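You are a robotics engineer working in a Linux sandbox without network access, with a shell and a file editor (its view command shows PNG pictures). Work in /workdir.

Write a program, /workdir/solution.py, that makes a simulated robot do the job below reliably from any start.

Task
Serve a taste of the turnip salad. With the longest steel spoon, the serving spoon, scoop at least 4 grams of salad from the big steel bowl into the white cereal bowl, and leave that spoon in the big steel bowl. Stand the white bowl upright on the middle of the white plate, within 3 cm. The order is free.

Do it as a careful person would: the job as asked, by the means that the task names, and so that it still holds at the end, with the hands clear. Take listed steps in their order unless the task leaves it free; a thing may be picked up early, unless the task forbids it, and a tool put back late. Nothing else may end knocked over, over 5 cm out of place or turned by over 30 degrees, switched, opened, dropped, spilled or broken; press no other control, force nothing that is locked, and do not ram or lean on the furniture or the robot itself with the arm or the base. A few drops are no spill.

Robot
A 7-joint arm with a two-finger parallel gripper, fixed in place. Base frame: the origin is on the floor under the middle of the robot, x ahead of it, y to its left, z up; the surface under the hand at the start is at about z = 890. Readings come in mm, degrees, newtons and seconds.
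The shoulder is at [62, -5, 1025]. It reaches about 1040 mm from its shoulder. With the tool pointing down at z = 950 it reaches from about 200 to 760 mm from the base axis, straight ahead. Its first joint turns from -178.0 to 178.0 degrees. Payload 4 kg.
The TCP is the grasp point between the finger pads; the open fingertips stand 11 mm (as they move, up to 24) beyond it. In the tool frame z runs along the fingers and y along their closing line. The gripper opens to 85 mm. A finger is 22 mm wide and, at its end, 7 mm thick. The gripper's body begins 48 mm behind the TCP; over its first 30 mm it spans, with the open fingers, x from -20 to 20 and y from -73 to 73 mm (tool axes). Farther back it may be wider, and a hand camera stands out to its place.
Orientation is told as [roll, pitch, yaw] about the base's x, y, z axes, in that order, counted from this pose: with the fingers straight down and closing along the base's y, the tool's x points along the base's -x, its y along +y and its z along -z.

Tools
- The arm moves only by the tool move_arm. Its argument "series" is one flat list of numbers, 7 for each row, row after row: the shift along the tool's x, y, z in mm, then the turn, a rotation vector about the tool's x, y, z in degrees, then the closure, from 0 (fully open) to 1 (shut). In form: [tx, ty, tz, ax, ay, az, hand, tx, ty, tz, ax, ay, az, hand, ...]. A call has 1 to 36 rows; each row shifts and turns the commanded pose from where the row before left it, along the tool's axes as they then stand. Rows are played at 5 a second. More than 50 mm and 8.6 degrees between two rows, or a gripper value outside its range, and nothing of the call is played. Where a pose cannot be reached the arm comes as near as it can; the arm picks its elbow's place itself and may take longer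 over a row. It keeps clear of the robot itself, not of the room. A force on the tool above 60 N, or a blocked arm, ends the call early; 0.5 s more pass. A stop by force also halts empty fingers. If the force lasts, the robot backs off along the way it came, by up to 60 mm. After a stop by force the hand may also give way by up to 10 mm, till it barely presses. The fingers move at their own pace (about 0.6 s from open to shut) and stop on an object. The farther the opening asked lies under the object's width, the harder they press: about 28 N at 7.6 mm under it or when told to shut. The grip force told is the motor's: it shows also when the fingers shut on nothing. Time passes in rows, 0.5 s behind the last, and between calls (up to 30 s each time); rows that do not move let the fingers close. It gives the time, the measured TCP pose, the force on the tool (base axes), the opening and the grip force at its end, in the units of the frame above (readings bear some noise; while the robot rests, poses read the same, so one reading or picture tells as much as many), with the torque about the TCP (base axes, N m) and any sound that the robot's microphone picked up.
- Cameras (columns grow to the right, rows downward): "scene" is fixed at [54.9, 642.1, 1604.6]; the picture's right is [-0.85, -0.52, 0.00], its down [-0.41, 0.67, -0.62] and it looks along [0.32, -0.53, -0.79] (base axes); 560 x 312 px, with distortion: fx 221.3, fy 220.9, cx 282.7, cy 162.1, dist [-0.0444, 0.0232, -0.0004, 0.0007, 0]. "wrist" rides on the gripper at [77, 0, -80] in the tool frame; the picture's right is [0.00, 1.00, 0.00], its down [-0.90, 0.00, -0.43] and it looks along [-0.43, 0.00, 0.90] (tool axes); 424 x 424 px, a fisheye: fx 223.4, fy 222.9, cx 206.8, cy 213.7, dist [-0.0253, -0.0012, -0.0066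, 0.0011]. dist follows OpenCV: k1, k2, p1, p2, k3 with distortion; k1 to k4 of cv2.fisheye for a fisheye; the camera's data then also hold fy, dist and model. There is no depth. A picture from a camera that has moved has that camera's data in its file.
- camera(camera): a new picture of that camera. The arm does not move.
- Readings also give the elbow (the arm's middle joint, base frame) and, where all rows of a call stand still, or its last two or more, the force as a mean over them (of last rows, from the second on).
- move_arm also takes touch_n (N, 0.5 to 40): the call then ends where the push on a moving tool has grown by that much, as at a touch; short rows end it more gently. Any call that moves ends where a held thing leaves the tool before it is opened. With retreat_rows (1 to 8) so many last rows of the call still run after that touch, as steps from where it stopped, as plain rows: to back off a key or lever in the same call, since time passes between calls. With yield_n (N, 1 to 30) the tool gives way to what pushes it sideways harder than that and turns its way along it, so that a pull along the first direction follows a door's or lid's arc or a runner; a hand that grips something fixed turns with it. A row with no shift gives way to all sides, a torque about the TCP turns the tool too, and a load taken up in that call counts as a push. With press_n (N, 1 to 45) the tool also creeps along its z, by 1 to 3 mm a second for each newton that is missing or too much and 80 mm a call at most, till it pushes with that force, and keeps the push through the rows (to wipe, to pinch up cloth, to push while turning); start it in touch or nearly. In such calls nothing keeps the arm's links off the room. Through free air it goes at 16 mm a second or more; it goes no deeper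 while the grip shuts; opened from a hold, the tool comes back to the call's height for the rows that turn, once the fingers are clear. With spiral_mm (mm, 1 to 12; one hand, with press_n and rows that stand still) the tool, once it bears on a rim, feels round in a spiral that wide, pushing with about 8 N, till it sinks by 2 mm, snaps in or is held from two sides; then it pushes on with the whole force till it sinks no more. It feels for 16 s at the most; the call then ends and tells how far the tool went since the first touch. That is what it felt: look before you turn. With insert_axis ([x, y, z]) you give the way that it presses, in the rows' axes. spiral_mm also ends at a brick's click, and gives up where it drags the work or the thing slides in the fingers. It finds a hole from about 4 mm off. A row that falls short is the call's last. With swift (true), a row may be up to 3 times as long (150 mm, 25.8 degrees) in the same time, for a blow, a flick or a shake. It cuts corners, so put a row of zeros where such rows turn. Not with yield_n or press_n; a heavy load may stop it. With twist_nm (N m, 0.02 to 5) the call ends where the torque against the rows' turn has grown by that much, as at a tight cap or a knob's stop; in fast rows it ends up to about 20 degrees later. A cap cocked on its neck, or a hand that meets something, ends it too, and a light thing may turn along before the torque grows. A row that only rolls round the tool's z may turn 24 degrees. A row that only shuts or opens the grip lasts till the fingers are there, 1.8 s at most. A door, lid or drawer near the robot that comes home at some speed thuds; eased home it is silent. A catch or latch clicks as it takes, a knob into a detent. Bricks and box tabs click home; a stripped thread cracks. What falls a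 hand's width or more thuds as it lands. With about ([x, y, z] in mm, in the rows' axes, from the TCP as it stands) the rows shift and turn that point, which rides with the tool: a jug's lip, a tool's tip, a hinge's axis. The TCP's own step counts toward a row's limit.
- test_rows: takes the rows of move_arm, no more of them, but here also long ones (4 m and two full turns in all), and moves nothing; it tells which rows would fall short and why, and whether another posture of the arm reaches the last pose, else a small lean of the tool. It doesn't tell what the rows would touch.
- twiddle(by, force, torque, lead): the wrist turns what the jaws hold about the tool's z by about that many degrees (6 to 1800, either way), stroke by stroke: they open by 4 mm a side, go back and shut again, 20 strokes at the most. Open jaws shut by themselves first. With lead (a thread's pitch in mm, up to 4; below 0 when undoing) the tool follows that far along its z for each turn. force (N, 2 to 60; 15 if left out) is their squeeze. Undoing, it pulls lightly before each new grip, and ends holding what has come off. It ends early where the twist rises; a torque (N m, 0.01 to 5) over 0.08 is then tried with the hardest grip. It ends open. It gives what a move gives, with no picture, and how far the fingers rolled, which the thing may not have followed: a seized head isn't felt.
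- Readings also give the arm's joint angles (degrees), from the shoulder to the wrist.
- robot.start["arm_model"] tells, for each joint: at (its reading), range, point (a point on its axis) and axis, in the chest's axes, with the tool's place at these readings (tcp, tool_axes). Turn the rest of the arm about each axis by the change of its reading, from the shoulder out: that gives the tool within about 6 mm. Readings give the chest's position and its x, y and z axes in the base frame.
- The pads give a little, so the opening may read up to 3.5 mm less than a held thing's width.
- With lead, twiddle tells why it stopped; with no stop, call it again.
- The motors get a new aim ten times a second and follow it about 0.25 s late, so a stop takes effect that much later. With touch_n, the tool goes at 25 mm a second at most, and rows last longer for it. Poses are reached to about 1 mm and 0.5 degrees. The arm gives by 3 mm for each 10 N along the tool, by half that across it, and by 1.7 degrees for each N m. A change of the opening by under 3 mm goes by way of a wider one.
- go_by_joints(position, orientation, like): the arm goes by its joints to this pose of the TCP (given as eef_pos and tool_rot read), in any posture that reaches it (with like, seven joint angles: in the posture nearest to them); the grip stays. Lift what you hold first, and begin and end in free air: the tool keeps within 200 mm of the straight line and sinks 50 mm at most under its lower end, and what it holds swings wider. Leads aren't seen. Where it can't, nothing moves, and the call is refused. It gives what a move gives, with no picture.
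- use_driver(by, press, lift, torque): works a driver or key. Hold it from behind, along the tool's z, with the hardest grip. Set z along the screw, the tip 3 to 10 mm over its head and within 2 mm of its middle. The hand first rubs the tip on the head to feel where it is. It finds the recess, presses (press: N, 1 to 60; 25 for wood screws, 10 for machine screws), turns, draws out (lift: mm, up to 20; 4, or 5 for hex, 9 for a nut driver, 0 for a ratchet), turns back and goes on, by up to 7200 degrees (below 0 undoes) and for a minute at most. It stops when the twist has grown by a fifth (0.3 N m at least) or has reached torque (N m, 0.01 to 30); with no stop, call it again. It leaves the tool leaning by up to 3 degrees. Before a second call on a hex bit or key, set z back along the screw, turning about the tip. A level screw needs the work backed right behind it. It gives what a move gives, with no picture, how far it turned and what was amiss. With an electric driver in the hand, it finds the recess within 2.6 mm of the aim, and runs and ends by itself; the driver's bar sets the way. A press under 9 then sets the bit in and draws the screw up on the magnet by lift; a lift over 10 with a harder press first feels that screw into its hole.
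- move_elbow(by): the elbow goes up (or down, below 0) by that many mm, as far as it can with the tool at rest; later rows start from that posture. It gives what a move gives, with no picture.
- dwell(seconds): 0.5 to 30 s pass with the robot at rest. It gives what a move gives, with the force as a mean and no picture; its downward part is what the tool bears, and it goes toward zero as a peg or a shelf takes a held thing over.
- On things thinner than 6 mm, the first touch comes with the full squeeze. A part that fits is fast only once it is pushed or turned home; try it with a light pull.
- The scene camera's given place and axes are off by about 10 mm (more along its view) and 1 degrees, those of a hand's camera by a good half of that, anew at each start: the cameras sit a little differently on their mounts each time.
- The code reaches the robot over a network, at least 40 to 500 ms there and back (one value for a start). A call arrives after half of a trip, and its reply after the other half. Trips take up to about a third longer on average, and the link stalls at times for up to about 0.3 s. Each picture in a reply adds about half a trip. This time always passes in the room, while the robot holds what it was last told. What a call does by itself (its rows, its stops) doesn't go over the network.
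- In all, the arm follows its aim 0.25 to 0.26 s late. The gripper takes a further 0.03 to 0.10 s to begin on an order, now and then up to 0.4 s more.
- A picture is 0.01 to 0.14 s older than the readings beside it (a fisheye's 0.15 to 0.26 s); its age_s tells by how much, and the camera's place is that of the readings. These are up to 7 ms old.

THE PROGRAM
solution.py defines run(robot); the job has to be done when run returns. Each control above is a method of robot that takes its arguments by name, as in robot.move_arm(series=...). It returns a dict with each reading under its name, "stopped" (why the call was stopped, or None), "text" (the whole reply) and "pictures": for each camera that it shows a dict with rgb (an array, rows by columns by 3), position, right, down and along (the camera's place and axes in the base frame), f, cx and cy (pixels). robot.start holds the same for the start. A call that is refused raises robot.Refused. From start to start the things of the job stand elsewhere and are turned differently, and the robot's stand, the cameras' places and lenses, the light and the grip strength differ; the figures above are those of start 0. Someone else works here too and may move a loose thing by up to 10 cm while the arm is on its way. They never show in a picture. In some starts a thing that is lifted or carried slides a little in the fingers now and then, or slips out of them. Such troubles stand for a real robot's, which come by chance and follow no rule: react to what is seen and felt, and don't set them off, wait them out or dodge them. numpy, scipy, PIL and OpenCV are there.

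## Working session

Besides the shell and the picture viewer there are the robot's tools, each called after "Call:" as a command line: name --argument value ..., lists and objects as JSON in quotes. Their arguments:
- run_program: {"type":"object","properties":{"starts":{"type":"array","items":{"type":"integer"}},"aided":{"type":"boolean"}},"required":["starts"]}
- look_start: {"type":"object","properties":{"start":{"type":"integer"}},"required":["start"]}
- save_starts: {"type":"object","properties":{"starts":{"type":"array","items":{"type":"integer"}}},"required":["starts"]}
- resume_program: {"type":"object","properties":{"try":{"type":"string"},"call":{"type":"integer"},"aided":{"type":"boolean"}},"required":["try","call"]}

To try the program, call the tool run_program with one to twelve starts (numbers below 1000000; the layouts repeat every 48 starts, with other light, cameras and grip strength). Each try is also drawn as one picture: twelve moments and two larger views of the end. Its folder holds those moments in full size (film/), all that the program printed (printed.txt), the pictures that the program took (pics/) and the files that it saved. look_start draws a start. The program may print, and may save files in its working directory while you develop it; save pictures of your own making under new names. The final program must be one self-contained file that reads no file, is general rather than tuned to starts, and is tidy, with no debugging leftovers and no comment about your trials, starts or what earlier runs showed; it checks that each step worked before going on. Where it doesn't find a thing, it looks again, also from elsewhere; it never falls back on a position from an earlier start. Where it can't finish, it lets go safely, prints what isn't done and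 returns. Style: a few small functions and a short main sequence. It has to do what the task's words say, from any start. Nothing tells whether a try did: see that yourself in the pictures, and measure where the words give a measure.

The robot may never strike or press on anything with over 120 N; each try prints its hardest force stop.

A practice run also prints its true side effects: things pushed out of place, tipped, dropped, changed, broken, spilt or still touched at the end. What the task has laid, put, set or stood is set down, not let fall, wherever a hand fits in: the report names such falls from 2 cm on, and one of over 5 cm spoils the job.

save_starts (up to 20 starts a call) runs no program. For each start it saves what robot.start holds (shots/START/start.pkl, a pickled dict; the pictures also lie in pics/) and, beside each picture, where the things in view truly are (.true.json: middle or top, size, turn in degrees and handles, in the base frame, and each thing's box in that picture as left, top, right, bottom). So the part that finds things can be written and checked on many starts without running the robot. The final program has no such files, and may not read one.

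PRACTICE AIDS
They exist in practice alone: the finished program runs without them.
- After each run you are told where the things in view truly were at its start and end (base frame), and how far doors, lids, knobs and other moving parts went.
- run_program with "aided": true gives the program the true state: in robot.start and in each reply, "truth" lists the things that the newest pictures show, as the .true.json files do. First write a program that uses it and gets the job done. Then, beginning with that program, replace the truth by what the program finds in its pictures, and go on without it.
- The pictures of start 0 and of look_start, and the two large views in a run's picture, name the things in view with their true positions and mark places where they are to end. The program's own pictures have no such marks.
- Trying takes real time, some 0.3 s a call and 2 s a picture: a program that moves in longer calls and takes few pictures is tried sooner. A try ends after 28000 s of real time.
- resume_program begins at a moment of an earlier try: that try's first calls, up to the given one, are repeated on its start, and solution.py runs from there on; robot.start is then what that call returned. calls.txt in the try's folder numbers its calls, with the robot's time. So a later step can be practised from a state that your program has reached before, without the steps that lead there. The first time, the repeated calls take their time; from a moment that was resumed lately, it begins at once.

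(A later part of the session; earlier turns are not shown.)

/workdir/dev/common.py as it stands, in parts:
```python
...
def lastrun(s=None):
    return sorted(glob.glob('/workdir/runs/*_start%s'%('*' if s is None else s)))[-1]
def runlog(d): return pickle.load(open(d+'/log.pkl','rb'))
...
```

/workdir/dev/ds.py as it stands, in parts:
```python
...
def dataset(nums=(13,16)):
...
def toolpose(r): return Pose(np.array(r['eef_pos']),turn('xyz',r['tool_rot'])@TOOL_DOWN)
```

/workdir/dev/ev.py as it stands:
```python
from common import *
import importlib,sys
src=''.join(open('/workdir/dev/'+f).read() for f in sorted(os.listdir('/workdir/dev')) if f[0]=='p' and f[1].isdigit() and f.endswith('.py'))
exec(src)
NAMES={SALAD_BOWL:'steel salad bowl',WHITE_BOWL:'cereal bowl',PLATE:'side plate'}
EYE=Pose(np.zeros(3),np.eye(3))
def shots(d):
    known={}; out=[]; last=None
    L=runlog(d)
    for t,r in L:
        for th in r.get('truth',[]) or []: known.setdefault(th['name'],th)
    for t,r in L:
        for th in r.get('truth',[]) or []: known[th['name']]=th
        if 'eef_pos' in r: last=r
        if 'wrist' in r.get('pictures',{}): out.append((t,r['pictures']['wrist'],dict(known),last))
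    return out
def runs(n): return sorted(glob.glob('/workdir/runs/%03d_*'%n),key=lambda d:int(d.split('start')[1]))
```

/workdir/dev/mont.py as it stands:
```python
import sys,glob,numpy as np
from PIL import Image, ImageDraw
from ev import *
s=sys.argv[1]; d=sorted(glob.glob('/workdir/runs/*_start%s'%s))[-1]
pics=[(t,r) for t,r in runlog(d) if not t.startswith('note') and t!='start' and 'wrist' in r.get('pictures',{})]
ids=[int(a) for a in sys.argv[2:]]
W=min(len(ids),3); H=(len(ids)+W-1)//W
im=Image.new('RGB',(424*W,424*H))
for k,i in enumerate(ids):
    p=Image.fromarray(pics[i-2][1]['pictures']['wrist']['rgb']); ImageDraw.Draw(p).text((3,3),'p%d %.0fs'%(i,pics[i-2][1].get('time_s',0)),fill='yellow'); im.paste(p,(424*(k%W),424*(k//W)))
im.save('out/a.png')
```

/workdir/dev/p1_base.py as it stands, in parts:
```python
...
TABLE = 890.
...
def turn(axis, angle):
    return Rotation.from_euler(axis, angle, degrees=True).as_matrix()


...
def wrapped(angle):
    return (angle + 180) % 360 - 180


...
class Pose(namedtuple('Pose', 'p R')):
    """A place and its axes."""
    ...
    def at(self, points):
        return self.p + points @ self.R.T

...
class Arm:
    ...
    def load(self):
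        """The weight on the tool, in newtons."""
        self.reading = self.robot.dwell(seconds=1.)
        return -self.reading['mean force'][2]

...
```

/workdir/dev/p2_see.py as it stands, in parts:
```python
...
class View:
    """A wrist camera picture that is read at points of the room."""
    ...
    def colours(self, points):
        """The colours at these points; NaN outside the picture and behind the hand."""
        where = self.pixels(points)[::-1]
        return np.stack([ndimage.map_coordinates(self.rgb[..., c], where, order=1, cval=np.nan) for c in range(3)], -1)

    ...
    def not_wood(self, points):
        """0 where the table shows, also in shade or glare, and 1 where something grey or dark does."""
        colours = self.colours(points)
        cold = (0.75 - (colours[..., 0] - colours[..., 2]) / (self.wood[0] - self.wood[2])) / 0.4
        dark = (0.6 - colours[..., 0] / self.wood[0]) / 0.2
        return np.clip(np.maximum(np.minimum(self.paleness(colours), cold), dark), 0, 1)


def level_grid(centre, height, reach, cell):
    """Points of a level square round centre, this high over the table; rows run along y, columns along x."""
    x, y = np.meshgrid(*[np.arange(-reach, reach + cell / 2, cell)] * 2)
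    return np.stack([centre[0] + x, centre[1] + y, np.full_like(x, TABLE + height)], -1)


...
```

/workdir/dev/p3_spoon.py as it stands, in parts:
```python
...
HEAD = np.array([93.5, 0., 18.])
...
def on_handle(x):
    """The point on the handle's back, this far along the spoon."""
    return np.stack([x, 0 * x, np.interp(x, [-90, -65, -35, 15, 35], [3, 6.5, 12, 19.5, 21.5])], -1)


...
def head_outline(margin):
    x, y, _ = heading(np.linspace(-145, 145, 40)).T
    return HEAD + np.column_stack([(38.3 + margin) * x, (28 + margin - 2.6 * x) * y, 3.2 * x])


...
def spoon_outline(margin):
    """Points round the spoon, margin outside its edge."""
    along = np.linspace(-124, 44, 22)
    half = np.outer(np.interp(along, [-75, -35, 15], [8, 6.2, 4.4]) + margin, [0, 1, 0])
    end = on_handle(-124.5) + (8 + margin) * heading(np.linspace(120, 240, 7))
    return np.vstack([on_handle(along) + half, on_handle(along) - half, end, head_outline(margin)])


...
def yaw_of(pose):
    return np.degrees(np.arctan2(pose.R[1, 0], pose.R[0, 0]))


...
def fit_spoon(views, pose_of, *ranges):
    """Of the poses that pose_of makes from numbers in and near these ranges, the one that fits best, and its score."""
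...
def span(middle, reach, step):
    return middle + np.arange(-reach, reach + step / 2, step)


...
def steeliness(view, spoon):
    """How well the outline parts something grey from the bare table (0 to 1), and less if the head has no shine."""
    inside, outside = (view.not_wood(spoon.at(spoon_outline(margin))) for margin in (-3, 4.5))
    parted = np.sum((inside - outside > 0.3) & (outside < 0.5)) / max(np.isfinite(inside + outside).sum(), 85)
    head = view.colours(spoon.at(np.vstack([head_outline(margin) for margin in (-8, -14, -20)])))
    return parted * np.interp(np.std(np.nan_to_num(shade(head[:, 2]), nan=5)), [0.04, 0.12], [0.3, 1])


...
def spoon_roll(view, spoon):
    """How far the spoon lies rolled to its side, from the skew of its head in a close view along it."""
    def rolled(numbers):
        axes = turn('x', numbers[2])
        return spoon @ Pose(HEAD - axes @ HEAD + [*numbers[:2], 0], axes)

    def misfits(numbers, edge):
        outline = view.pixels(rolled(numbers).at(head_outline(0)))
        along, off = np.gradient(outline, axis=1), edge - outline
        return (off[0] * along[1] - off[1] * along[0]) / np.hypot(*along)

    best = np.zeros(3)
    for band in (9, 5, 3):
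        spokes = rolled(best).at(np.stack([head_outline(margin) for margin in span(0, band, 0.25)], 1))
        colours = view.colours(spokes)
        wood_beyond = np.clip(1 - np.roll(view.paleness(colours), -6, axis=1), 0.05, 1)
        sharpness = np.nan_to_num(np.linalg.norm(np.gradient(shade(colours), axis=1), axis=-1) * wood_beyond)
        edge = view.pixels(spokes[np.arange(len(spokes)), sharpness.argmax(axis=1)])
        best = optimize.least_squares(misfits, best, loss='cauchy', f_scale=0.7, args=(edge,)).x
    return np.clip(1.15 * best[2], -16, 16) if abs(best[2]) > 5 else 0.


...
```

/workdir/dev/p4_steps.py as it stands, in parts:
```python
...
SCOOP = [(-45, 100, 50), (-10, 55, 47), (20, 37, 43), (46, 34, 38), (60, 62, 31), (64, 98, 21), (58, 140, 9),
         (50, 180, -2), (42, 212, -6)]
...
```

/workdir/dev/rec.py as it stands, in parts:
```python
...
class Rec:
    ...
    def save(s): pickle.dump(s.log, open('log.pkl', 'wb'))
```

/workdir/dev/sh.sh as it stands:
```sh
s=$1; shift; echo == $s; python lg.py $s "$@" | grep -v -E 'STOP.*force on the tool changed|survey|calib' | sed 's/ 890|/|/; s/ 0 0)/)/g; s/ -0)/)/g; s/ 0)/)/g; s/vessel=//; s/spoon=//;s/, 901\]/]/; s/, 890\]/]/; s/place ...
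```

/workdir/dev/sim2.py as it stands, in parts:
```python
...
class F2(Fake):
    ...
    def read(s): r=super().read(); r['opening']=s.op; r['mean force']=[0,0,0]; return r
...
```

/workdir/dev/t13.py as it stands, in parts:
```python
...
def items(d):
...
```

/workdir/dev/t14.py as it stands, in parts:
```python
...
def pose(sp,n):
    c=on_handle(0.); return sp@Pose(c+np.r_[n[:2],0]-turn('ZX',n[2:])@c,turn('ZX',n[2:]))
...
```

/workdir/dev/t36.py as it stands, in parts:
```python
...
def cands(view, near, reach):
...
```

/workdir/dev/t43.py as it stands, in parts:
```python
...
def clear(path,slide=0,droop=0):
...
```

View /workdir/dev/out/m260.png

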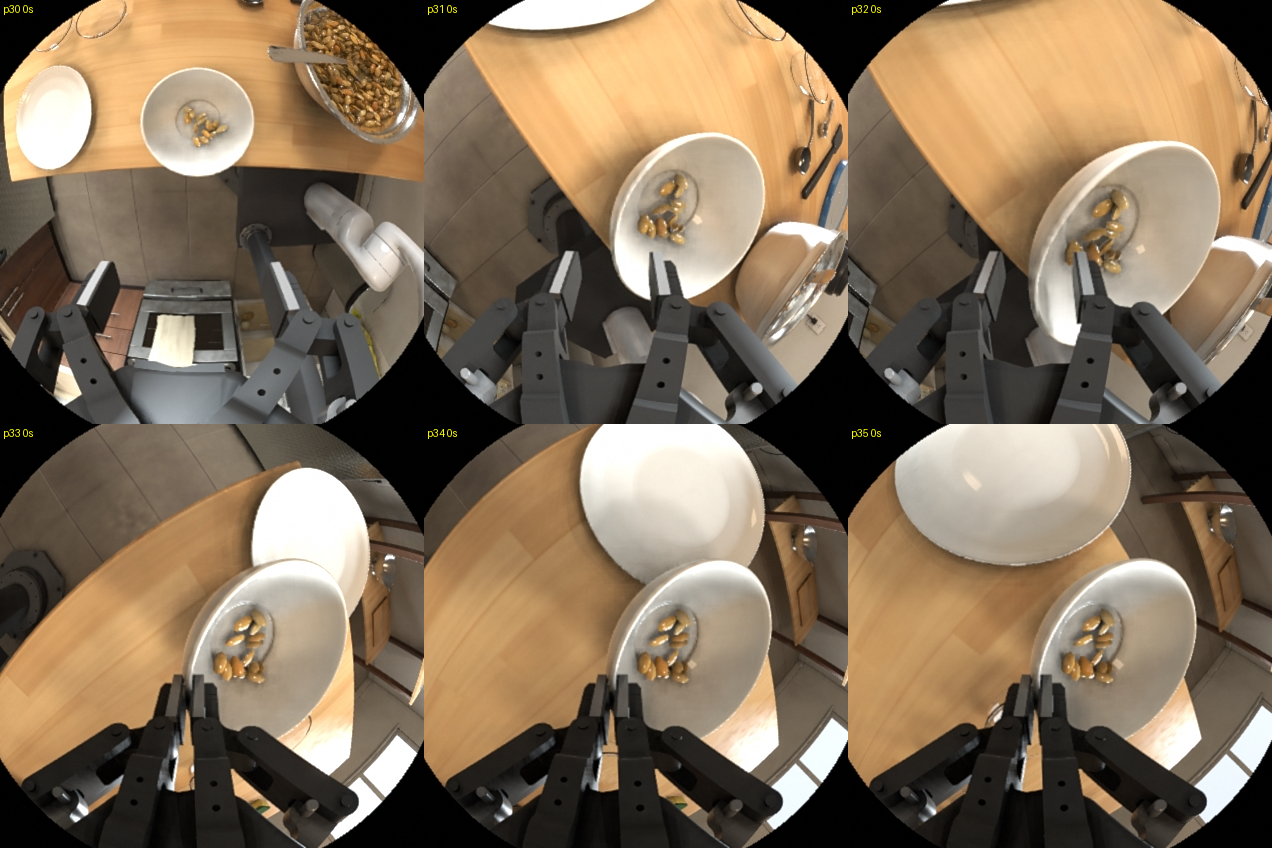

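View /workdir/dev/out/m245.png

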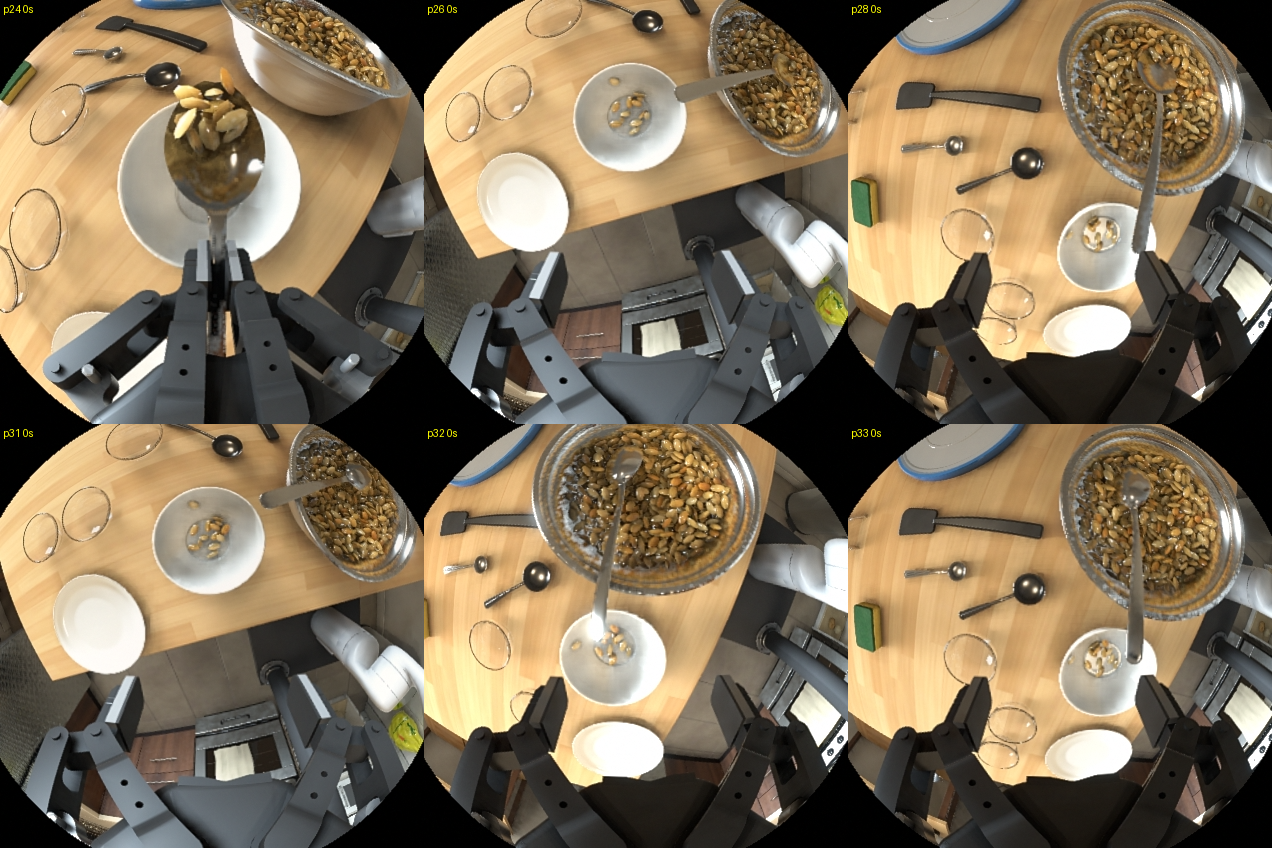

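```bash
cd /workdir/dev; cat > tl.py <<'E'
from ev import *
import sys
d=lastrun(sys.argv[1]); a,b=map(float,sys.argv[2:4])
for t,r in runlog(d):
    if t.startswith('note') or 'eef_pos' not in r: continue
    if a<=r['time_s']<=b: print('%.1f'%r['time_s'],t[-26:],np.round(r['eef_pos']).astype(int).tolist(),'op',r['opening'],'gf',r['gripper_force'],'F',r.get('force'),'M',r.get('moment'),str(r.get('stopped') or '')[:60],r.get('sound',''))
E
python tl.py 260 278 300; echo; python tl.py 260 402 428; echo; python tl.py 245 450 470; echo; python tl.py 245 276 292
```

```text
279.6 on_plate/lift_bowl/grip/go [187, 350, 948] op 10.5 gf 24.8 F [-1.0, 0.2, -0.9] M [0.09, 0.17, 0.0]  
281.9 n_plate/lift_bowl/shift/go [188, 351, 994] op 9.7 gf 24.7 F [0.2, 0.3, -4.3] M [0.16, 0.2, -0.03]  
289.8 e/carry_to_plate/travel/go [254, 530, 994] op 4.7 gf 22.8 F [0.4, -1.3, -2.9] M [-0.22, 0.09, -0.06]  
291.7 late/carry_to_plate/travel [254, 530, 993] op 4.7 gf 22.8 F [-1.0, 0.0, -2.9] M [-0.2, 0.12, -0.04]  
292.8 ate/carry_to_plate/look/go [254, 530, 993] op 4.7 gf 22.4 F [-0.3, 0.2, -3.8] M [-0.21, 0.14, 0.0]  
295.6 e/carry_to_plate/travel/go [329, 573, 993] op 4.7 gf 22.6 F [0.1, 0.1, -2.7] M [-0.18, 0.12, 0.01]  
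296.4 ate/carry_to_plate/look/go [329, 573, 993] op 4.7 gf 23.0 F [-0.7, 0.4, -3.7] M [-0.18, 0.1, 0.02]  
299.3 e/carry_to_plate/travel/go [397, 618, 994] op 4.7 gf 23.1 F [-0.8, 0.3, -2.3] M [-0.2, 0.15, 0.0]  

404.1 on_plate/lift_bowl/grip/go [194, 345, 949] op 10.5 gf 25.1 F [0.3, 0.4, 0.0] M [0.15, 0.23, 0.01]  
407.2 n_plate/lift_bowl/shift/go [194, 344, 993] op 10.5 gf 24.4 F [-1.1, 0.9, -3.5] M [0.14, 0.23, 0.01]  
415.4 e/carry_to_plate/travel/go [247, 652, 992] op 10.5 gf 24.9 F [-0.1, -0.5, -3.3] M [-0.22, 0.14, 0.04]  
417.2 e/carry_to_plate/travel/go [247, 671, 992] op 10.5 gf 24.9 F [0.0, -0.2, -3.9] M [-0.23, 0.08, 0.02]  
419.4 late/carry_to_plate/travel [248, 671, 992] op 10.5 gf 25.0 F [-0.2, 0.0, -3.4] M [-0.21, 0.11, 0.0]  
420.3 ate/carry_to_plate/look/go [248, 671, 993] op 10.5 gf 24.0 F [-0.3, 0.1, -3.8] M [-0.23, 0.13, 0.01]  
423.9 to_plate/set_down/shift/go [248, 670, 961] op 10.5 gf 25.3 F [0.2, -0.7, -0.8] M [-0.14, 0.08, -0.04] stopped in row 13: the force on the tool changed by as much  
425.7 rry_to_plate/set_down/load [247, 670, 961] op 10.5 gf 24.4 F [-0.3, -0.1, -2.0] M [-0.15, 0.08, -0.02]  
426.6 to_plate/set_down/shift/go [247, 670, 961] op 10.5 gf 24.6 F [0.1, -1.3, -0.7] M [-0.1, 0.05, 0.03]  

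451.3 on_plate/lift_bowl/grip/go [294, 307, 947] op 11.3 gf 41.8 F [-0.6, 1.2, -0.3] M [0.01, 0.01, 0.0]  
453.5 n_plate/lift_bowl/shift/go [294, 307, 992] op 11.3 gf 41.9 F [-0.2, -0.2, -2.8] M [0.19, 0.18, -0.01]  
460.9 e/carry_to_plate/travel/go [207, 457, 992] op 11.3 gf 42.0 F [-0.4, 0.1, -3.4] M [-0.11, 0.21, 0.01]  
462.9 late/carry_to_plate/travel [207, 458, 993] op 11.3 gf 42.0 F [1.4, 0.0, -4.0] M [-0.13, 0.25, -0.01]  
463.7 ate/carry_to_plate/look/go [207, 457, 992] op 11.3 gf 42.5 F [-1.1, -1.2, -3.5] M [-0.16, 0.19, 0.02]  
467.5 to_plate/set_down/shift/go [207, 457, 953] op 11.3 gf 41.7 F [0.1, 0.9, -1.4] M [-0.01, 0.09, 0.05] stopped in row 15: the force on the tool changed by as much  
469.1 rry_to_plate/set_down/load [207, 457, 953] op 11.3 gf 41.7 F [0.7, -0.7, -1.5] M [-0.02, 0.09, -0.03]  
469.9 to_plate/set_down/shift/go [207, 457, 953] op 11.3 gf 41.9 F [-0.4, -0.8, -0.7] M [0.0, 0.01, 0.0]  

277.3 serve/lay_in_bowl/go [365, 67, 1108] op 8.9 gf 41.8 F [-0.1, -0.3, -0.4] M [-0.01, 0.02, -0.02]  
280.7 serve/lay_in_bowl/go [363, 64, 1039] op 8.9 gf 41.8 F [-0.6, -0.6, -1.5] M [0.02, 0.05, -0.04]  
285.1 serve/lay_in_bowl/go [364, 63, 996] op 8.9 gf 42.0 F [-0.6, 0.7, 0.0] M [-0.04, 0.03, -0.04] stopped in row 19: the force on the tool changed by as much  
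286.5 lay_in_bowl/let_go/grip/go [364, 63, 996] op 36.6 gf 0.0 F [-0.1, 0.4, -0.2] M [0.07, -0.01, 0.01]  
288.1 erve/lay_in_bowl/let_go/go [364, 70, 1077] op 36.6 gf 0.0 F [0.0, -0.4, 0.2] M [0.0, -0.01, 0.03]  
289.6 lay_in_bowl/let_go/grip/go [364, 70, 1077] op 84.8 gf 0.1 F [0.0, 0.4, 0.1] M [-0.02, 0.02, -0.02]  
```

```bash
cd /workdir/dev; cat > t47.py <<'E'
from ev import *
rows=[]
for n in (13,16,17,18,19,22):
  for d in runs(n):
    L=runlog(d); out=None
    for t,r in L:
        if t.startswith('note') or 'eef_pos' not in r: continue
        if t.endswith('lift_bowl/grip/go') and r['opening']<20: out=[d.split('start')[1],r['gripper_force'],r['opening'],round(float(np.hypot(*r['moment'][:2])),2)]; z0=r['eef_pos'][2]
        if out and t.endswith('lift_bowl/shift/go'): out+=[r['opening']]
        if out and t.endswith('set_down/shift/go'): out+=[r['opening'],round(r['eef_pos'][2]-z0)]; rows.append(out); out=None
rows.sort(key=lambda r:r[1])
print('start gf op M | up | down dz')
print(' ; '.join(' '.join(map(str,r)) for r in rows))
E
python t47.py
cat > t48.py <<'E'
from ds import *
from PIL import Image, ImageDraw
tiles=[]
for n in (16,17,19,22):
  for d in runs(n):
    L=runlog(d); mount=EYE; pic=None; place=None
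    for t,r in L:
        if t=='note:calib': mount=Pose(*r['mount'])
        elif t=='note:locate': place=r['place']
        elif t=='note:area': tiles.append((d.split('start')[1],pic,mount,place,r['area']))
        elif not t.startswith('note') and 'wrist' in r.get('pictures',{}): pic=r['pictures']['wrist']
import pickle; pickle.dump([(s,p,tuple(m),pl,a) for s,p,m,pl,a in tiles],open('out/areas.pkl','wb'))
print(len(tiles))
T=tiles[-24:]
im=Image.new('RGB',(200*6,200*4))
for k,(s,pic,mount,place,a) in enumerate(T):
    v=View(pic,mount,85); g=level_grid(place,12,50,0.5)[:200,:200]
    p=Image.fromarray(np.nan_to_num(v.colours(g)).astype(np.uint8)); ImageDraw.Draw(p).text((3,3),'%s %d'%(s,a),fill='red'); im.paste(p,(200*(k%6),200*(k//6)))
im.save('out/a.png')
E
python t48.py
```

```text
start gf op M | up | down dz
138 20.0 11.6 0.04 11.6 10.6 14 ; 282 21.0 11.4 0.07 11.4 11.4 5 ; 279 23.1 12.1 0.28 12.1 11.2 8 ; 260 24.8 10.5 0.19 9.7 4.1 34 ; 260 25.1 10.5 0.27 10.5 10.5 12 ; 265 25.7 12.0 0.2 12.0 12.0 8 ; 228 26.0 11.6 0.26 11.6 11.6 5 ; 269 26.9 11.1 0.06 11.1 11.1 5 ; 233 27.8 11.1 0.11 11.1 11.1 5 ; 239 28.8 12.0 0.13 12.0 12.0 5 ; 264 28.8 10.6 0.05 10.6 10.6 6 ; 189 29.6 11.9 0.15 11.9 11.9 0 ; 189 30.1 12.0 0.15 12.0 12.0 6 ; 116 30.7 10.7 0.27 10.7 10.7 4 ; 222 33.2 11.5 0.04 11.5 11.5 5 ; 205 34.0 10.6 0.15 10.6 10.6 5 ; 170 34.4 12.0 0.19 12.0 12.0 6 ; 254 35.7 11.2 0.1 11.2 11.8 6 ; 137 36.0 11.4 0.08 11.4 11.4 6 ; 122 36.5 12.0 0.21 12.0 12.0 5 ; 214 36.6 11.9 0.17 11.9 11.7 7 ; 270 36.7 11.6 0.13 11.6 11.6 6 ; 243 36.9 12.1 0.16 12.1 12.1 6 ; 104 37.5 10.9 0.04 10.9 10.9 6 ; 184 37.7 10.8 0.1 10.8 10.8 5 ; 234 37.7 12.0 0.14 12.0 12.2 6 ; 217 38.0 11.9 0.13 11.9 11.9 5 ; 184 38.3 11.4 0.04 11.4 11.4 -1 ; 232 38.7 10.8 0.21 10.8 10.8 14 ; 275 38.7 11.3 0.06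 11.3 11.3 6 ; 221 38.8 11.0 0.13 11.0 11.0 6 ; 108 39.8 12.0 0.19 12.0 10.4 7 ; 102 40.1 11.2 0.14 11.2 9.9 7 ; 139 40.5 11.8 0.21 11.8 11.8 6 ; 226 40.5 11.7 0.16 11.7 10.7 10 ; 199 41.1 11.9 0.1 11.9 10.3 10 ; 271 41.6 11.1 0.05 11.1 11.1 6 ; 245 41.8 11.3 0.01 11.3 11.3 6 ; 118 42.0 12.2 0.16 12.2 11.0 10 ; 150 42.9 11.6 0.2 11.6 11.6 6 ; 141 43.6 11.8 0.16 11.8 11.8 5
58
```

View /workdir/dev/out/a.png

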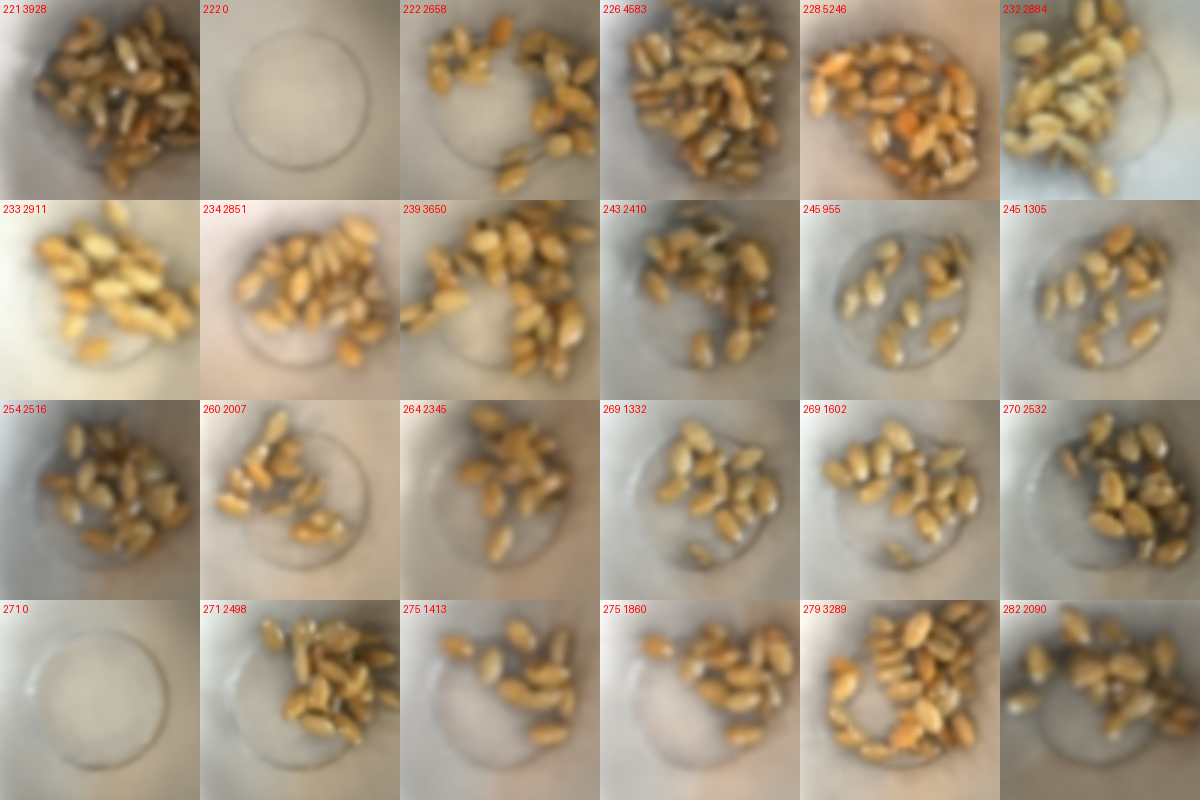

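```bash
cd /workdir/dev; grep -n -A2 -E '^(SCOOP |CARRY|LAY)' sol_019.py sol_013.py | cut -c1-200; cat t43.py; cat t45.py; python t45.py 22; grep -l -i -E 'profile|wall' *.py
```

```text
sol_019.py:758:CARRY = (42, 195, -8)
sol_019.py:759:SCOOP = [(-45, 100, 50), (-10, 52, 47), (20, 31, 43), (48, 27, 38), (60, 58, 27), (65, 95, 14), (58, 135, 0), CARRY]
sol_019.py-760-POUR = [(42, 125, -4), (25, 60, 30), (8, 42, 62), (0, 45, 80)]
sol_019.py:761:LAY = [(72, 190, 15), (72, 110, 22), (72, 35, 22)]
sol_019.py-762-# Square millimetres of the white bowl's floor that about 7 g of salad cover.
sol_019.py-763-ENOUGH = 1500
--
sol_013.py:713:SCOOP = [(-25, 100, 55), (-5, 52, 52), (38, 46, 38), (72, 60, 26), (77, 100, 12), (60, 135, 0), (45, 205, -8)]
sol_013.py:714:CARRY = (40, 205, -8)
sol_013.py-715-POUR = [(42, 125, -4), (25, 60, 30), (8, 42, 62), (0, 45, 85)]
sol_013.py:716:LAY = [(72, 190, 15), (72, 110, 22), (72, 45, 22)]
sol_013.py-717-
sol_013.py-718-
from ev import *
from scipy.spatial.transform import Slerp
def clear(path,slide=0,droop=0):
    held=Pose(on_handle(SCOOPING),tool(0,30)).inverse(); place=around(0,400); P=along_path(held,place,path); out=[]
    R=turn('y',droop); true=held@Pose(on_handle(SCOOPING)-R@on_handle(SCOOPING)+[slide,0,0],R)
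    for a,b in zip(P,P[1:]):
        m=1e9
        for f in np.linspace(0,1,9):
            T=Pose(a.p+f*(b.p-a.p),Slerp([0,1],Rotation.from_matrix([a.R,b.R]))(f).as_matrix())
            pts=(T@true).at(on_handle(np.arange(-133.,50))-[0,0,3])-place
            r=np.hypot(pts[:,0],pts[:,1]); i=np.abs(r-119).argmin(); m=min(m,pts[i,2]-126)
        out.append(round(m))
    return out
if __name__=='__main__':
    print('now',clear(SCOOP),clear(SCOOP,15),clear(SCOOP,0,-10))
    print('013',clear([(-25,100,55),(-5,52,52),(38,46,38),(72,60,26),(77,100,12),(60,135,0),(45,205,-8)]))
from ds import *
import sys
def sp(r): return next((x for x in r.get('truth',[]) or [] if x['name']=='serving spoon'),None)
for n in map(int,sys.argv[1:]):
  for d in runs(n):
    L=[(t,r) for t,r in runlog(d) if 'eef_pos' in r]; o=''
    for i,(t,r) in enumerate(L):
        if t.endswith('take_from_bowl/grip/go') and r['opening']<20 and sp(r) and sp(L[i-1][1]):
            a,b=sp(L[i-1][1]),sp(r); T=toolpose(r); ca,cb=T.inverse().at(np.array([a['centre'],b['centre']],float))
            sc=[sp(q)['tilt'] for u,q in L[i+1:i+5] if 'scoop' in u and sp(q)]
            o+=' | y%.0f dx%.0f dz%.0f t%d>%d op%.1f %s'%(ca[1],(cb-ca)[0],(cb-ca)[2],a['tilt'],b['tilt'],r['opening'],str(sc[::len(sc)-1 or 1]).replace(' ',''))
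    if o: print(d[-3:],o[:200])
243  | y1 dx-1 dz-0 t24>25 op9.3 [51,5]
245  | y-1 dx-0 dz-0 t24>24 op8.9 [50,8] | y-1 dx-0 dz-0 t25>25 op8.9 [50,6]
254  | y0 dx0 dz0 t23>23 op8.6 [50,6]
260  | y-0 dx-0 dz1 t26>26 op9.1 [50,5]
264  | y-1 dx0 dz0 t24>24 op9.4 [48,8]
269  | y-1 dx0 dz0 t24>24 op8.9 [50,7] | y-0 dx0 dz0 t27>27 op8.7 [50,6]
270  | y-1 dx-0 dz1 t24>24 op9.1 [50,7]
271  | y-2 dx1 dz0 t25>25 op9.0 [46,10] | y-1 dx1 dz0 t27>27 op9.2 [50,8]
275  | y-1 dx-0 dz1 t24>24 op8.2 [50,7] | y-3 dx-0 dz1 t25>26 op9.2 [49,7]
279  | y-0 dx0 dz0 t28>28 op9.6 [54,16]
282  | y-0 dx0 dz0 t24>24 op9.2 [50,6]
p4_steps.py
sol_013.py
sol_019.py
sol_022.py
```

```bash
cd /workdir/dev; python mont.py 271 20 21 22 23 24 25; sh sh.sh 271 | sed -n 3,22p
```

```text
53s p9 locate steel bowl [419,-24] 0.77 true [418,-22]
62s p11 spoon (772 442|-156) 0.90 true [774,442] y-156 t0
65s p12 roll (772 442|-156) roll=0.00 true [774,442] y-156 t0
65s p12 grip grip=(-10.0,180,30,-0.0) 
73s p13 still (775 442|-155) off=3.19 0.82 op 26.4 true [774,442] y-156 t0
78s p14 still (776 442|-155) off=3.45 0.79 op 26.4 true [774,442] y-156 t0
80s p14 gripped op 11.6 
85s p14 up op 11.6 
93s p15 regauge (411 -156 1149|-93 -16) 0.52 op 11.6 true [410,-152,1159] y-93 t15
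95s p16 stands steel bowl [419,-23] 0.63 op 11.6 true [418,-22]
105s p16 laid (421 36 985|-93 22) tip=64.80 op 11.6 true [420,34,995] y-92 t23
120s p17 stands steel bowl [418,-21] 0.45 true [418,-22]
123s p18 resting (417 22 973|-95 28) 0.35 true [420,34,994] y-92 t24
135s p18 regripped op 9.0 
 154s STOP serve/pour/travel None row 1 [300,276,1074]
156s p19 stands white bowl [341,220] 0.36 op 9.0 true [341,219]
162s p19 poured op 9.0 
169s p20 stands steel bowl [417,-24] 0.40 op 9.0 true [418,-22]
179s p20 laid (422 35 981|-93 22) tip=59.35 op 9.0 true [423,48,1002] y-94 t21
189s p21 locate white bowl [342,219] 0.83 true [341,219]
```

```bash
cd /workdir/dev; cat > t49.py <<'E'
from ds import *
def sp(r): return next((x for x in r.get('truth',[]) or [] if x['name']=='serving spoon'),None)
for n in (16,17,19,22):
  o=[]
  for d in runs(n):
    s=None; res=[]; laid=False; lifts=''
    for t,r in runlog(d):
        if t=='note:laid': laid=True; tip=r['tip']
        elif t=='note:resting' and laid: res.append('%d>t%d(%.2f)'%(tip,s['tilt'],r.get('score',0))); laid=False
        elif not t.startswith('note'):
            s=sp(r) or s
    o.append(d[-3:]+' '+' '.join(res))
  print(n,' | '.join(o))
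from t43 import clear
A=[(-45, 100, 50), (-10, 52, 47), (20, 31, 43), (48, 27, 38), (60, 58, 27), (65, 95, 14), (58, 135, 0), (42,195,-8)]
print(clear(A),clear(SCOOP))
E
python t49.py; python mont.py 265 23 28 33 38 41 44
```

```text
16 102 64>t26(0.58) 54>t31(0.55) 108>t26(0.50) 67>t28(0.39) 50>t34(0.36) | 104 68>t25(0.58) 71>t27(0.46) 75>t22(0.53) | 108 65>t24(0.59) 69>t25(0.56) | 109  | 116 66>t22(0.63) 67>t26(0.59) 65>t28(0.53) | 118 63>t26(0.64) 102>t28(0.56) 67>t25(0.50) | 122 66>t24(0.61) 99>t28(0.59) 100>t28(0.57) 100>t30(0.55) 68>t30(0.60) 75>t30(0.50) 65>t30(0.58) 84>t31(0.59) 61>t28(0.55) | 136  | 137 66>t23(0.60) 60>t27(0.65) | 138  | 139 64>t25(0.63) 63>t26(0.61) | 141 76>t21(0.54) 109>t27(0.54) 62>t26(0.51) 99>t30(0.56) 55>t29(0.57) 62>t29(0.61) 61>t29(0.55) 67>t29(0.54) 64>t29(0.54)
17 150 62>t27(0.61) 55>t29(0.65) | 170 66>t24(0.65) 55>t35(0.52)
19 199 64>t23(0.50) 62>t26(0.59) | 205 66>t23(0.60) 65>t27(0.53) | 214 64>t23(0.48) 57>t29(0.57) | 217  | 221 65>t24(0.57) 63>t28(0.56) | 222 67>t24(0.63) 61>t38(0.47) 65>t30(0.37) | 226 59>t30(0.49) 59>t32(0.48) | 228 65>t25(0.60) 72>t37(0.49) | 232 66>t23(0.60) 56>t30(0.60) | 233 65>t25(0.63) 57>t30(0.56) | 234 67>t24(0.39) 48>t33(0.34) | 239 64>t26(0.51) 54>t35(0.36)
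22 243 63>t24(0.59) 65>t29(0.48) | 245 67>t24(0.56) 65>t24(0.48) 64>t141(0.26) | 254 66>t22(0.49) 65>t28(0.53) | 260 63>t26(0.54) 60>t33(0.28) | 264 66>t24(0.43) 59>t26(0.47) | 265 59>t97(0.25) | 269 68>t24(0.50) 63>t27(0.58) 65>t27(0.55) | 270 64>t24(0.53) 65>t25(0.50) | 271 64>t24(0.35) 59>t26(0.47) 66>t26(0.48) | 275 64>t24(0.55) 65>t25(0.51) 66>t26(0.58) | 279 61>t28(0.58) 61>t35(0.56) | 282 67>t24(0.61) 65>t28(0.53)
[29, 16, 9, 5, -1, -5, -5] [32, 22, 15, 15, 23, 25, 28, 36]
```

View /workdir/dev/out/a.png

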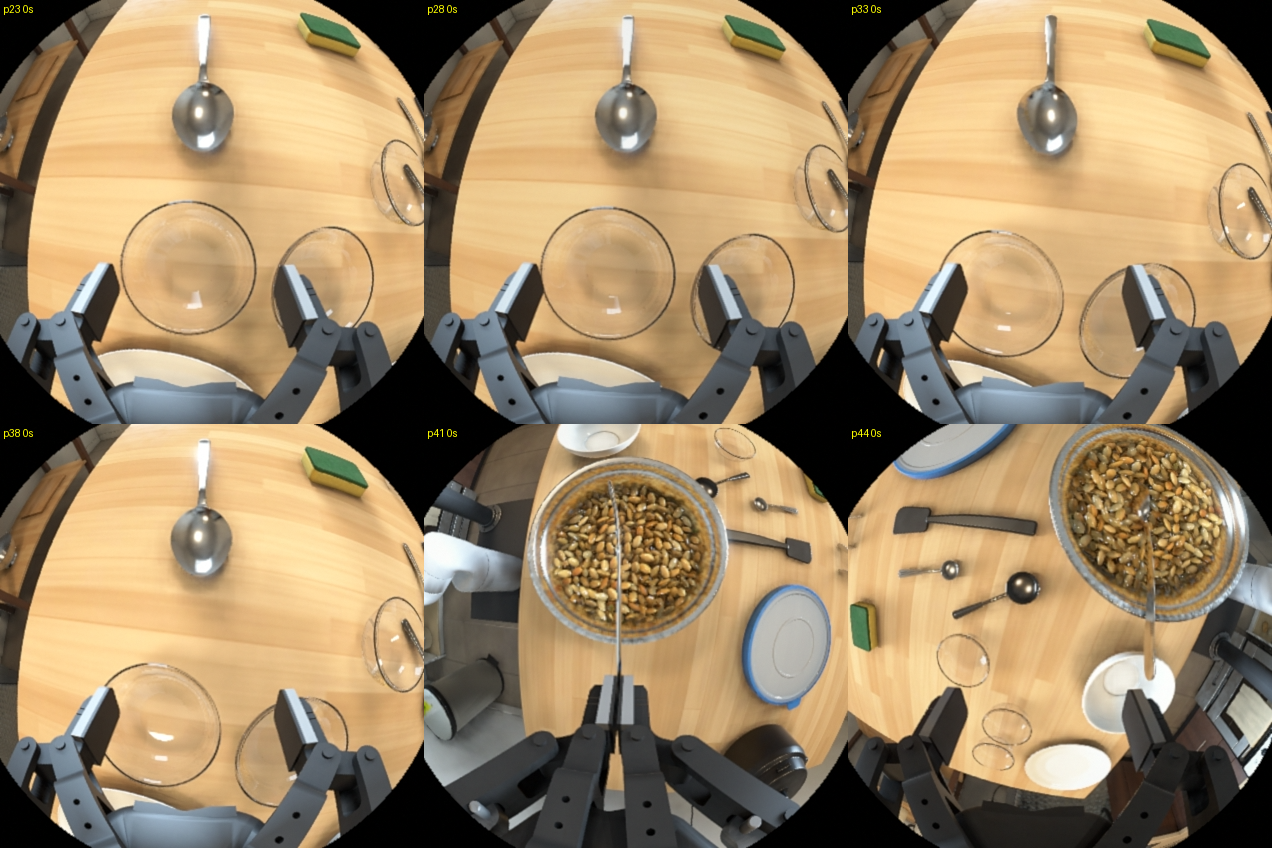

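```bash
cd /workdir/dev; cat > t50.py <<'E'
from ds import *
import pickle
data=[]
for n in (10,11,12,13,14,15,16,17,18,19,22):
  for d in runs(n):
    try: L=runlog(d)
    except Exception: continue
    mount=EYE; s=None; pic=None
    for i,(t,r) in enumerate(L):
        if t=='note:calib': mount=Pose(*r['mount'])
        elif t=='note:roll' and 'spoon' in r:
            sp=Pose(*r['spoon'])
            if np.linalg.norm(sp.p[:2]-s['centre'][:2])>30: continue
            res=next(((u,q) for u,q in L[i+1:] if u in('note:up','note:spoon')),(None,0))
            up=None
            if res[0]=='note:up':
                j=[k for k in range(i,len(L)) if L[k][1] is res[1]][0]; up=[q for u,q in L[:j] if 'opening' in q][-1]['opening']
            data.append((d.split('start')[1],pic,tuple(mount),tuple(sp),s['tilt'],float(r['roll']),up))
        elif not t.startswith('note'):
            s=next((x for x in r.get('truth',[]) or [] if x['name']=='serving spoon'),s)
            if 'wrist' in r.get('pictures',{}): pic=r['pictures']['wrist']
pickle.dump(data,open('out/rolls.pkl','wb'))
print(len(data)); print([(a[0],round(a[4]),round(a[5]),a[6]) for a in data if a[4]>1 or a[5] or (a[6] or 11)<9 or a[6]==0])
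print(s)
E
python t50.py
```

```text
66
[('1', 17, 11, 11.2), ('2', 0, 0, 0.0), ('2', 3, 0, 11.5), ('11', 14, -16, 3.2), ('11', 14, -16, None), ('11', 3, 0, None), ('11', 17, 16, 11.1), ('37', 17, 15, 11.2), ('104', 17, 10, 11.8), ('108', 0, 0, 0.0), ('108', 3, 0, 11.5), ('116', 14, -16, 11.6), ('118', 0, 0, 0.0), ('141', 0, -7, 11.6), ('150', 17, 15, 11.1), ('170', 0, -9, 2.9), ('170', 17, 16, 11.0), ('157', 3, 0, 11.6), ('189', 0, -6, 11.1), ('199', 17, 13, 11.3), ('205', 14, -13, 11.0), ('221', 14, -16, 11.3), ('239', 17, 14, 11.3), ('265', 3, 0, None), ('265', 3, 0, 0.1), ('265', 0, -6, 0.0), ('265', 14, -16, 0.0), ('265', 0, -10, 11.4), ('270', 3, 0, 11.8)]
{'name': 'serving spoon', 'centre': [522.0, 50.0, 989.0], 'size': [268.0, 57.0, 21.0], 'yaw': -91.0, 'tilt': 28, 'foot_top_z': [916.0, 1062.0], 'handles': [[522.0, 83.0, 1006.0]]}
```

```bash
cd /workdir/dev; cat > t51.py <<'E'
from ds import *
import pickle,inspect,solution
src=inspect.getsource(solution.spoon_roll).replace("return np.clip(1.15 * best[2], -16, 16) if abs(best[2]) > 5 else 0.","return best[2]")
exec(src)
data=pickle.load(open('out/rolls.pkl','rb'))
R={}
for s,pic,mount,sp,tilt,est,up in data:
    v=View(pic,Pose(*mount),85); sp=Pose(*sp)
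    raw=spoon_roll(v,sp)
    def rolled(roll,a,b,c):
        axes=turn('ZX',[c,roll]); return sp@Pose(HEAD-axes@HEAD+[a,b,0],axes)
    sc=[fit_spoon([v],partial(rolled,r),[-2,2],span(0,6,3),[0])[1] for r in (-14,0,17)]
    R.setdefault(round(tilt),[]).append((round(raw,1),round(100*(sc[0]-sc[1])),round(100*(sc[2]-sc[1]))))
for k,v in R.items(): print(k,str(sorted(v)).replace('np.float64','').replace(' ','').replace('((','(').replace('),',',').replace(',(','; '))
E
python t51.py
```

```text
0 [(-8.3,-8,-9; -7.4,-9,-8; -5.7,-9,-5; -5.6,-4,-22; -5.0,-6,-8; -4.0,-3,-11; -3.9,-6,-9; -3.6,-7,-9; -3.2,-2,-7; -3.0,-8,-6; -3.0,-6,-16; -2.7,-12,-18; -2.4,-7,-9; -2.4,-6,-12; -2.2,-6,-22; -2.1,-6,-11; -2.1,-1,-6; -2.0,-2,-5; -1.9,-6,-6; -1.9,-2,-6; -1.6,-14,-11; -1.4,-9,-3; -1.3,-9,-13; -1.0,-12,-1; -0.9,-7,-12; -0.9,-4,-11; -0.8,-7,-8; -0.7,-7,-17; -0.6,-10,-16; -0.6,-5,-6; -0.2,-7,-7; -0.1,-7,-8; 0.1,-8,-10; 0.1,-6,-8; 0.2,-5,-8; 0.2,-4,-12; 0.5,-9,-21; 0.5,-2,-5; 0.6,-17,-18; 1.0,-9,-8; 1.5,-8,-10; 2.4,-8,-3; 2.5,-8,-3; 2.8,-9,-10; 3.9,-9,-8)]
17 [(8.6,-2,5; 9.2,-3,2; 10.9,-15,5; 12.4,-13,8; 13.0,-18,0; 13.3,-5,11; 13.7,-1,9; 17.3,-15,8)]
3 [(-4.9,-7,-7; -2.2,-6,-9; -1.5,-6,-6; 0.6,-8,-7; 1.0,-10,-8; 1.2,-6,-7; 1.4,-7,-9)]
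14 [(-17.0,16,-20; -16.8,9,-14; -14.7,10,-17; -13.9,9,-14; -13.9,9,-13; -11.3,8,-10)]
```

```bash
cd /workdir/dev; cat > t52.py <<'E'
from ds import *
import pickle,sys
data=pickle.load(open('out/rolls.pkl','rb'))
def test(rolls,ranges,dz=False):
  R={}
  for s,pic,mount,sp,tilt,est,up in data:
    v=View(pic,Pose(*mount),85); sp=Pose(*sp)
    def rolled(roll,a,b,c,z=0):
        axes=turn('ZX',[c,roll]); return sp@Pose(HEAD-axes@HEAD+[a,b,z],axes)
    sc=[fit_spoon([v],partial(rolled,r),*ranges)[1] for r in rolls]
    R.setdefault(round(tilt),[]).append((round(100*(sc[0]-sc[1])),round(100*(sc[2]-sc[1]))))
  z=np.array(R[0]+R[3]); print(rolls,'level: worst',np.sort(z[:,0])[-4:],np.sort(z[:,1])[-4:],'| 14:',sorted(a for a,b in R[14]),'| 17:',sorted(b for a,b in R[17]))
test((-14,0,17),(span(0,3,3),span(0,6,2),span(0,1,1)))
test((-14,0,14),(span(0,3,3),span(0,6,2),span(0,1,1)))
test((-14,0,17),(span(0,3,3),span(0,6,2),span(0,1,1),[0]))
E
time python t52.py
```

```text
(-14, 0, 17) level: worst [-2 -2 -1 -1] [-3 -3 -3 -1] | 14: [9, 9, 9, 9, 10, 18] | 17: [0, 2, 5, 5, 6, 8, 9, 11]
(-14, 0, 14) level: worst [-2 -2 -1 -1] [-3 -2 -2  0] | 14: [9, 9, 9, 9, 10, 18] | 17: [3, 4, 6, 6, 9, 9, 10, 11]
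(-14, 0, 17) level: worst [-3 -2 -2 -1] [-3 -3 -3 -3] | 14: [7, 9, 9, 10, 10, 16] | 17: [2, 3, 6, 7, 7, 7, 11, 14]
real	0m31.905s
user	0m31.389s
sys	0m0.708s
```

```bash
cd /workdir/dev; cat > t53.py <<'E'
from ds import *
import pickle
exec(open('t36.py').read().split('T_=[]')[0])
out=[]
for x in dataset((13,16,17,18,19,22)):
    if x['kind']!='find_spoon': continue
    if x['s']=='265' and x['n']>40: continue
    v=View(x['pic'],x['mount'],85); tp=toolpose(x['last']); near=v.pose.p+tp.R[:,2]*(v.pose.p[2]-TABLE)/-tp.R[2,2]
    th=x['known']['serving spoon']; c=np.array(th['centre']); best=None; fs=[]
    for f,sc in cands(v,near,230):
        ok=c[2]<930 and np.linalg.norm((f.p-c)[:2])<25 and abs(wrapped(yaw_of(f)-th['yaw']))<10
        row=(sc+steeliness(v,f),sc,tuple(f))
        if ok: best=row if best is None or row[0]>best[0] else best
        elif np.linalg.norm((f.p-c)[:2])>60: fs.append(row)
    out.append(dict(s=x['s'],n=x['n'],pic=x['pic'],mount=tuple(x['mount']),true=best,false=fs,h=v.pose.p[2]-TABLE,near=near))
pickle.dump(out,open('out/finds.pkl','wb')); print(len(out))
E
time python t53.py
cat > t54.py <<'E'
from ds import *
import pickle
D=pickle.load(open('out/finds.pkl','rb'))
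def feats(v,f):
    inside, outside = (v.not_wood(f.at(spoon_outline(m))) for m in (-3, 4.5))
    p=((inside - outside > 0.3) & (outside < 0.5))
    head=v.colours(f.at(np.vstack([head_outline(m) for m in (-8,-14,-20)])))
    hand=v.colours(f.at(on_handle(np.linspace(-120,30,30))))
    nw=v.not_wood(f.at(head_outline(-5)))
    return [p[:51].mean(),p[51:].mean(),np.nanmedian(head[:,2])/v.wood[2],np.nanmedian(hand[:,2])/v.wood[2],np.nanmean(nw>0.5)]
T=[];F=[]
for x in D:
    v=View(x['pic'],Pose(*x['mount']),85)
    if x['true']: T.append([x['true'][0]/2,x['true'][1],*feats(v,Pose(*x['true'][2])),int(x['s']),x['h']])
    for r in x['false']:
        if r[0]/2>0.42: F.append([r[0]/2,r[1],*feats(v,Pose(*r[2])),int(x['s']),x['h']])
T=np.array(T);F=np.array(F); np.set_printoptions(precision=2,suppress=True,linewidth=150)
print('score outline phandle phead Bhead Bhandle nwhead')
print(len(T)); print(np.nanpercentile(T[:,:7],[0,2,5,10,50,90,100],axis=0)); print(T[np.argsort(T[:,0])[:8]])
print(len(F)); print(np.nanpercentile(F[:,:7],[0,10,50,90,98,100],axis=0)); print(F[np.argsort(-F[:,0])[:12]])
E
python t54.py 2>/dev/null
```

```text
255
score outline phandle phead Bhead Bhandle nwhead
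171
[[0.41 0.33 0.37 0.3  0.5  0.48 0.38]
 [0.56 0.51 0.76 0.36 0.53 0.51 0.81]
 [0.66 0.53 0.85 0.64 0.55 0.55 0.88]
 [0.74 0.56 0.94 0.78 0.6  0.62 0.93]
 [0.82 0.67 1.   0.95 0.81 0.76 1.  ]
 [0.87 0.77 1.   1.   1.17 1.39 1.  ]
 [0.9  0.83 1.   1.   1.5  2.32 1.  ]]
[[  0.41   0.33   0.65   0.3    1.5    2.07   0.38 184.   369.87]
 [  0.55   0.53   0.37   0.72   0.66   1.64   0.88 217.   290.85]
 [  0.55   0.52   0.8    0.3    1.17   1.31   1.   138.   393.02]
 [  0.56   0.53   0.37   0.78   0.66   1.64   0.88 217.   290.26]
 [  0.57   0.43   1.     0.35   1.48   0.84   0.62 184.   369.89]
 [  0.57   0.42   1.     0.38   1.49   0.87   0.65 184.   369.98]
 [  0.59   0.57   0.86   0.3    1.16   1.04   1.   138.   283.27]
 [  0.6    0.54   0.82   0.45   1.15   0.92   0.93 138.   392.33]]
90
[[0.42 0.3  0.   0.   0.39 0.35 0.  ]
 [0.43 0.39 0.   0.17 0.51 0.42 0.27]
 [0.46 0.5  0.27 0.81 0.63 0.85 0.93]
 [0.55 0.57 0.82 0.95 0.85 1.05 1.  ]
 [0.61 0.67 0.89 0.95 1.14 1.25 1.  ]
 [0.66 0.71 0.94 0.97 1.2  1.29 1.  ]]
[[  0.66   0.67   0.88   0.28   0.82   1.     0.33 234.   299.53]
 [  0.61   0.59   0.88   0.23   0.69   0.68   0.25 217.   309.31]
 [  0.61   0.51   0.94   0.42   0.62   0.73   0.65 265.   276.04]
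 [  0.6    0.64   0.84   0.12   0.68   0.69   0.25 217.   309.31]
 [  0.59   0.57   0.82   0.23   0.69   0.66   0.3  217.   309.72]
 [  0.58   0.67   0.73   0.1    0.61   0.73   0.17 265.   295.06]
 [  0.57   0.6    0.78   0.15   0.68   0.67   0.28 217.   309.72]
 [  0.56   0.51   0.76   0.42   0.63   0.77   0.68 245.   288.29]
 [  0.55   0.65   0.     0.97   0.52   0.9    1.   270.   275.59]
 [  0.55   0.52   0.73   0.4    0.62   0.73   0.57 265.   277.1 ]
 [  0.54   0.51   0.75   0.38   0.63   0.75   0.62 265.   276.83]
 [  0.54   0.52   0.65   0.42   0.62   0.74   0.57 265.   277.62]]
real	1m52.155s
user	1m50.882s
sys	0m1.256s
```

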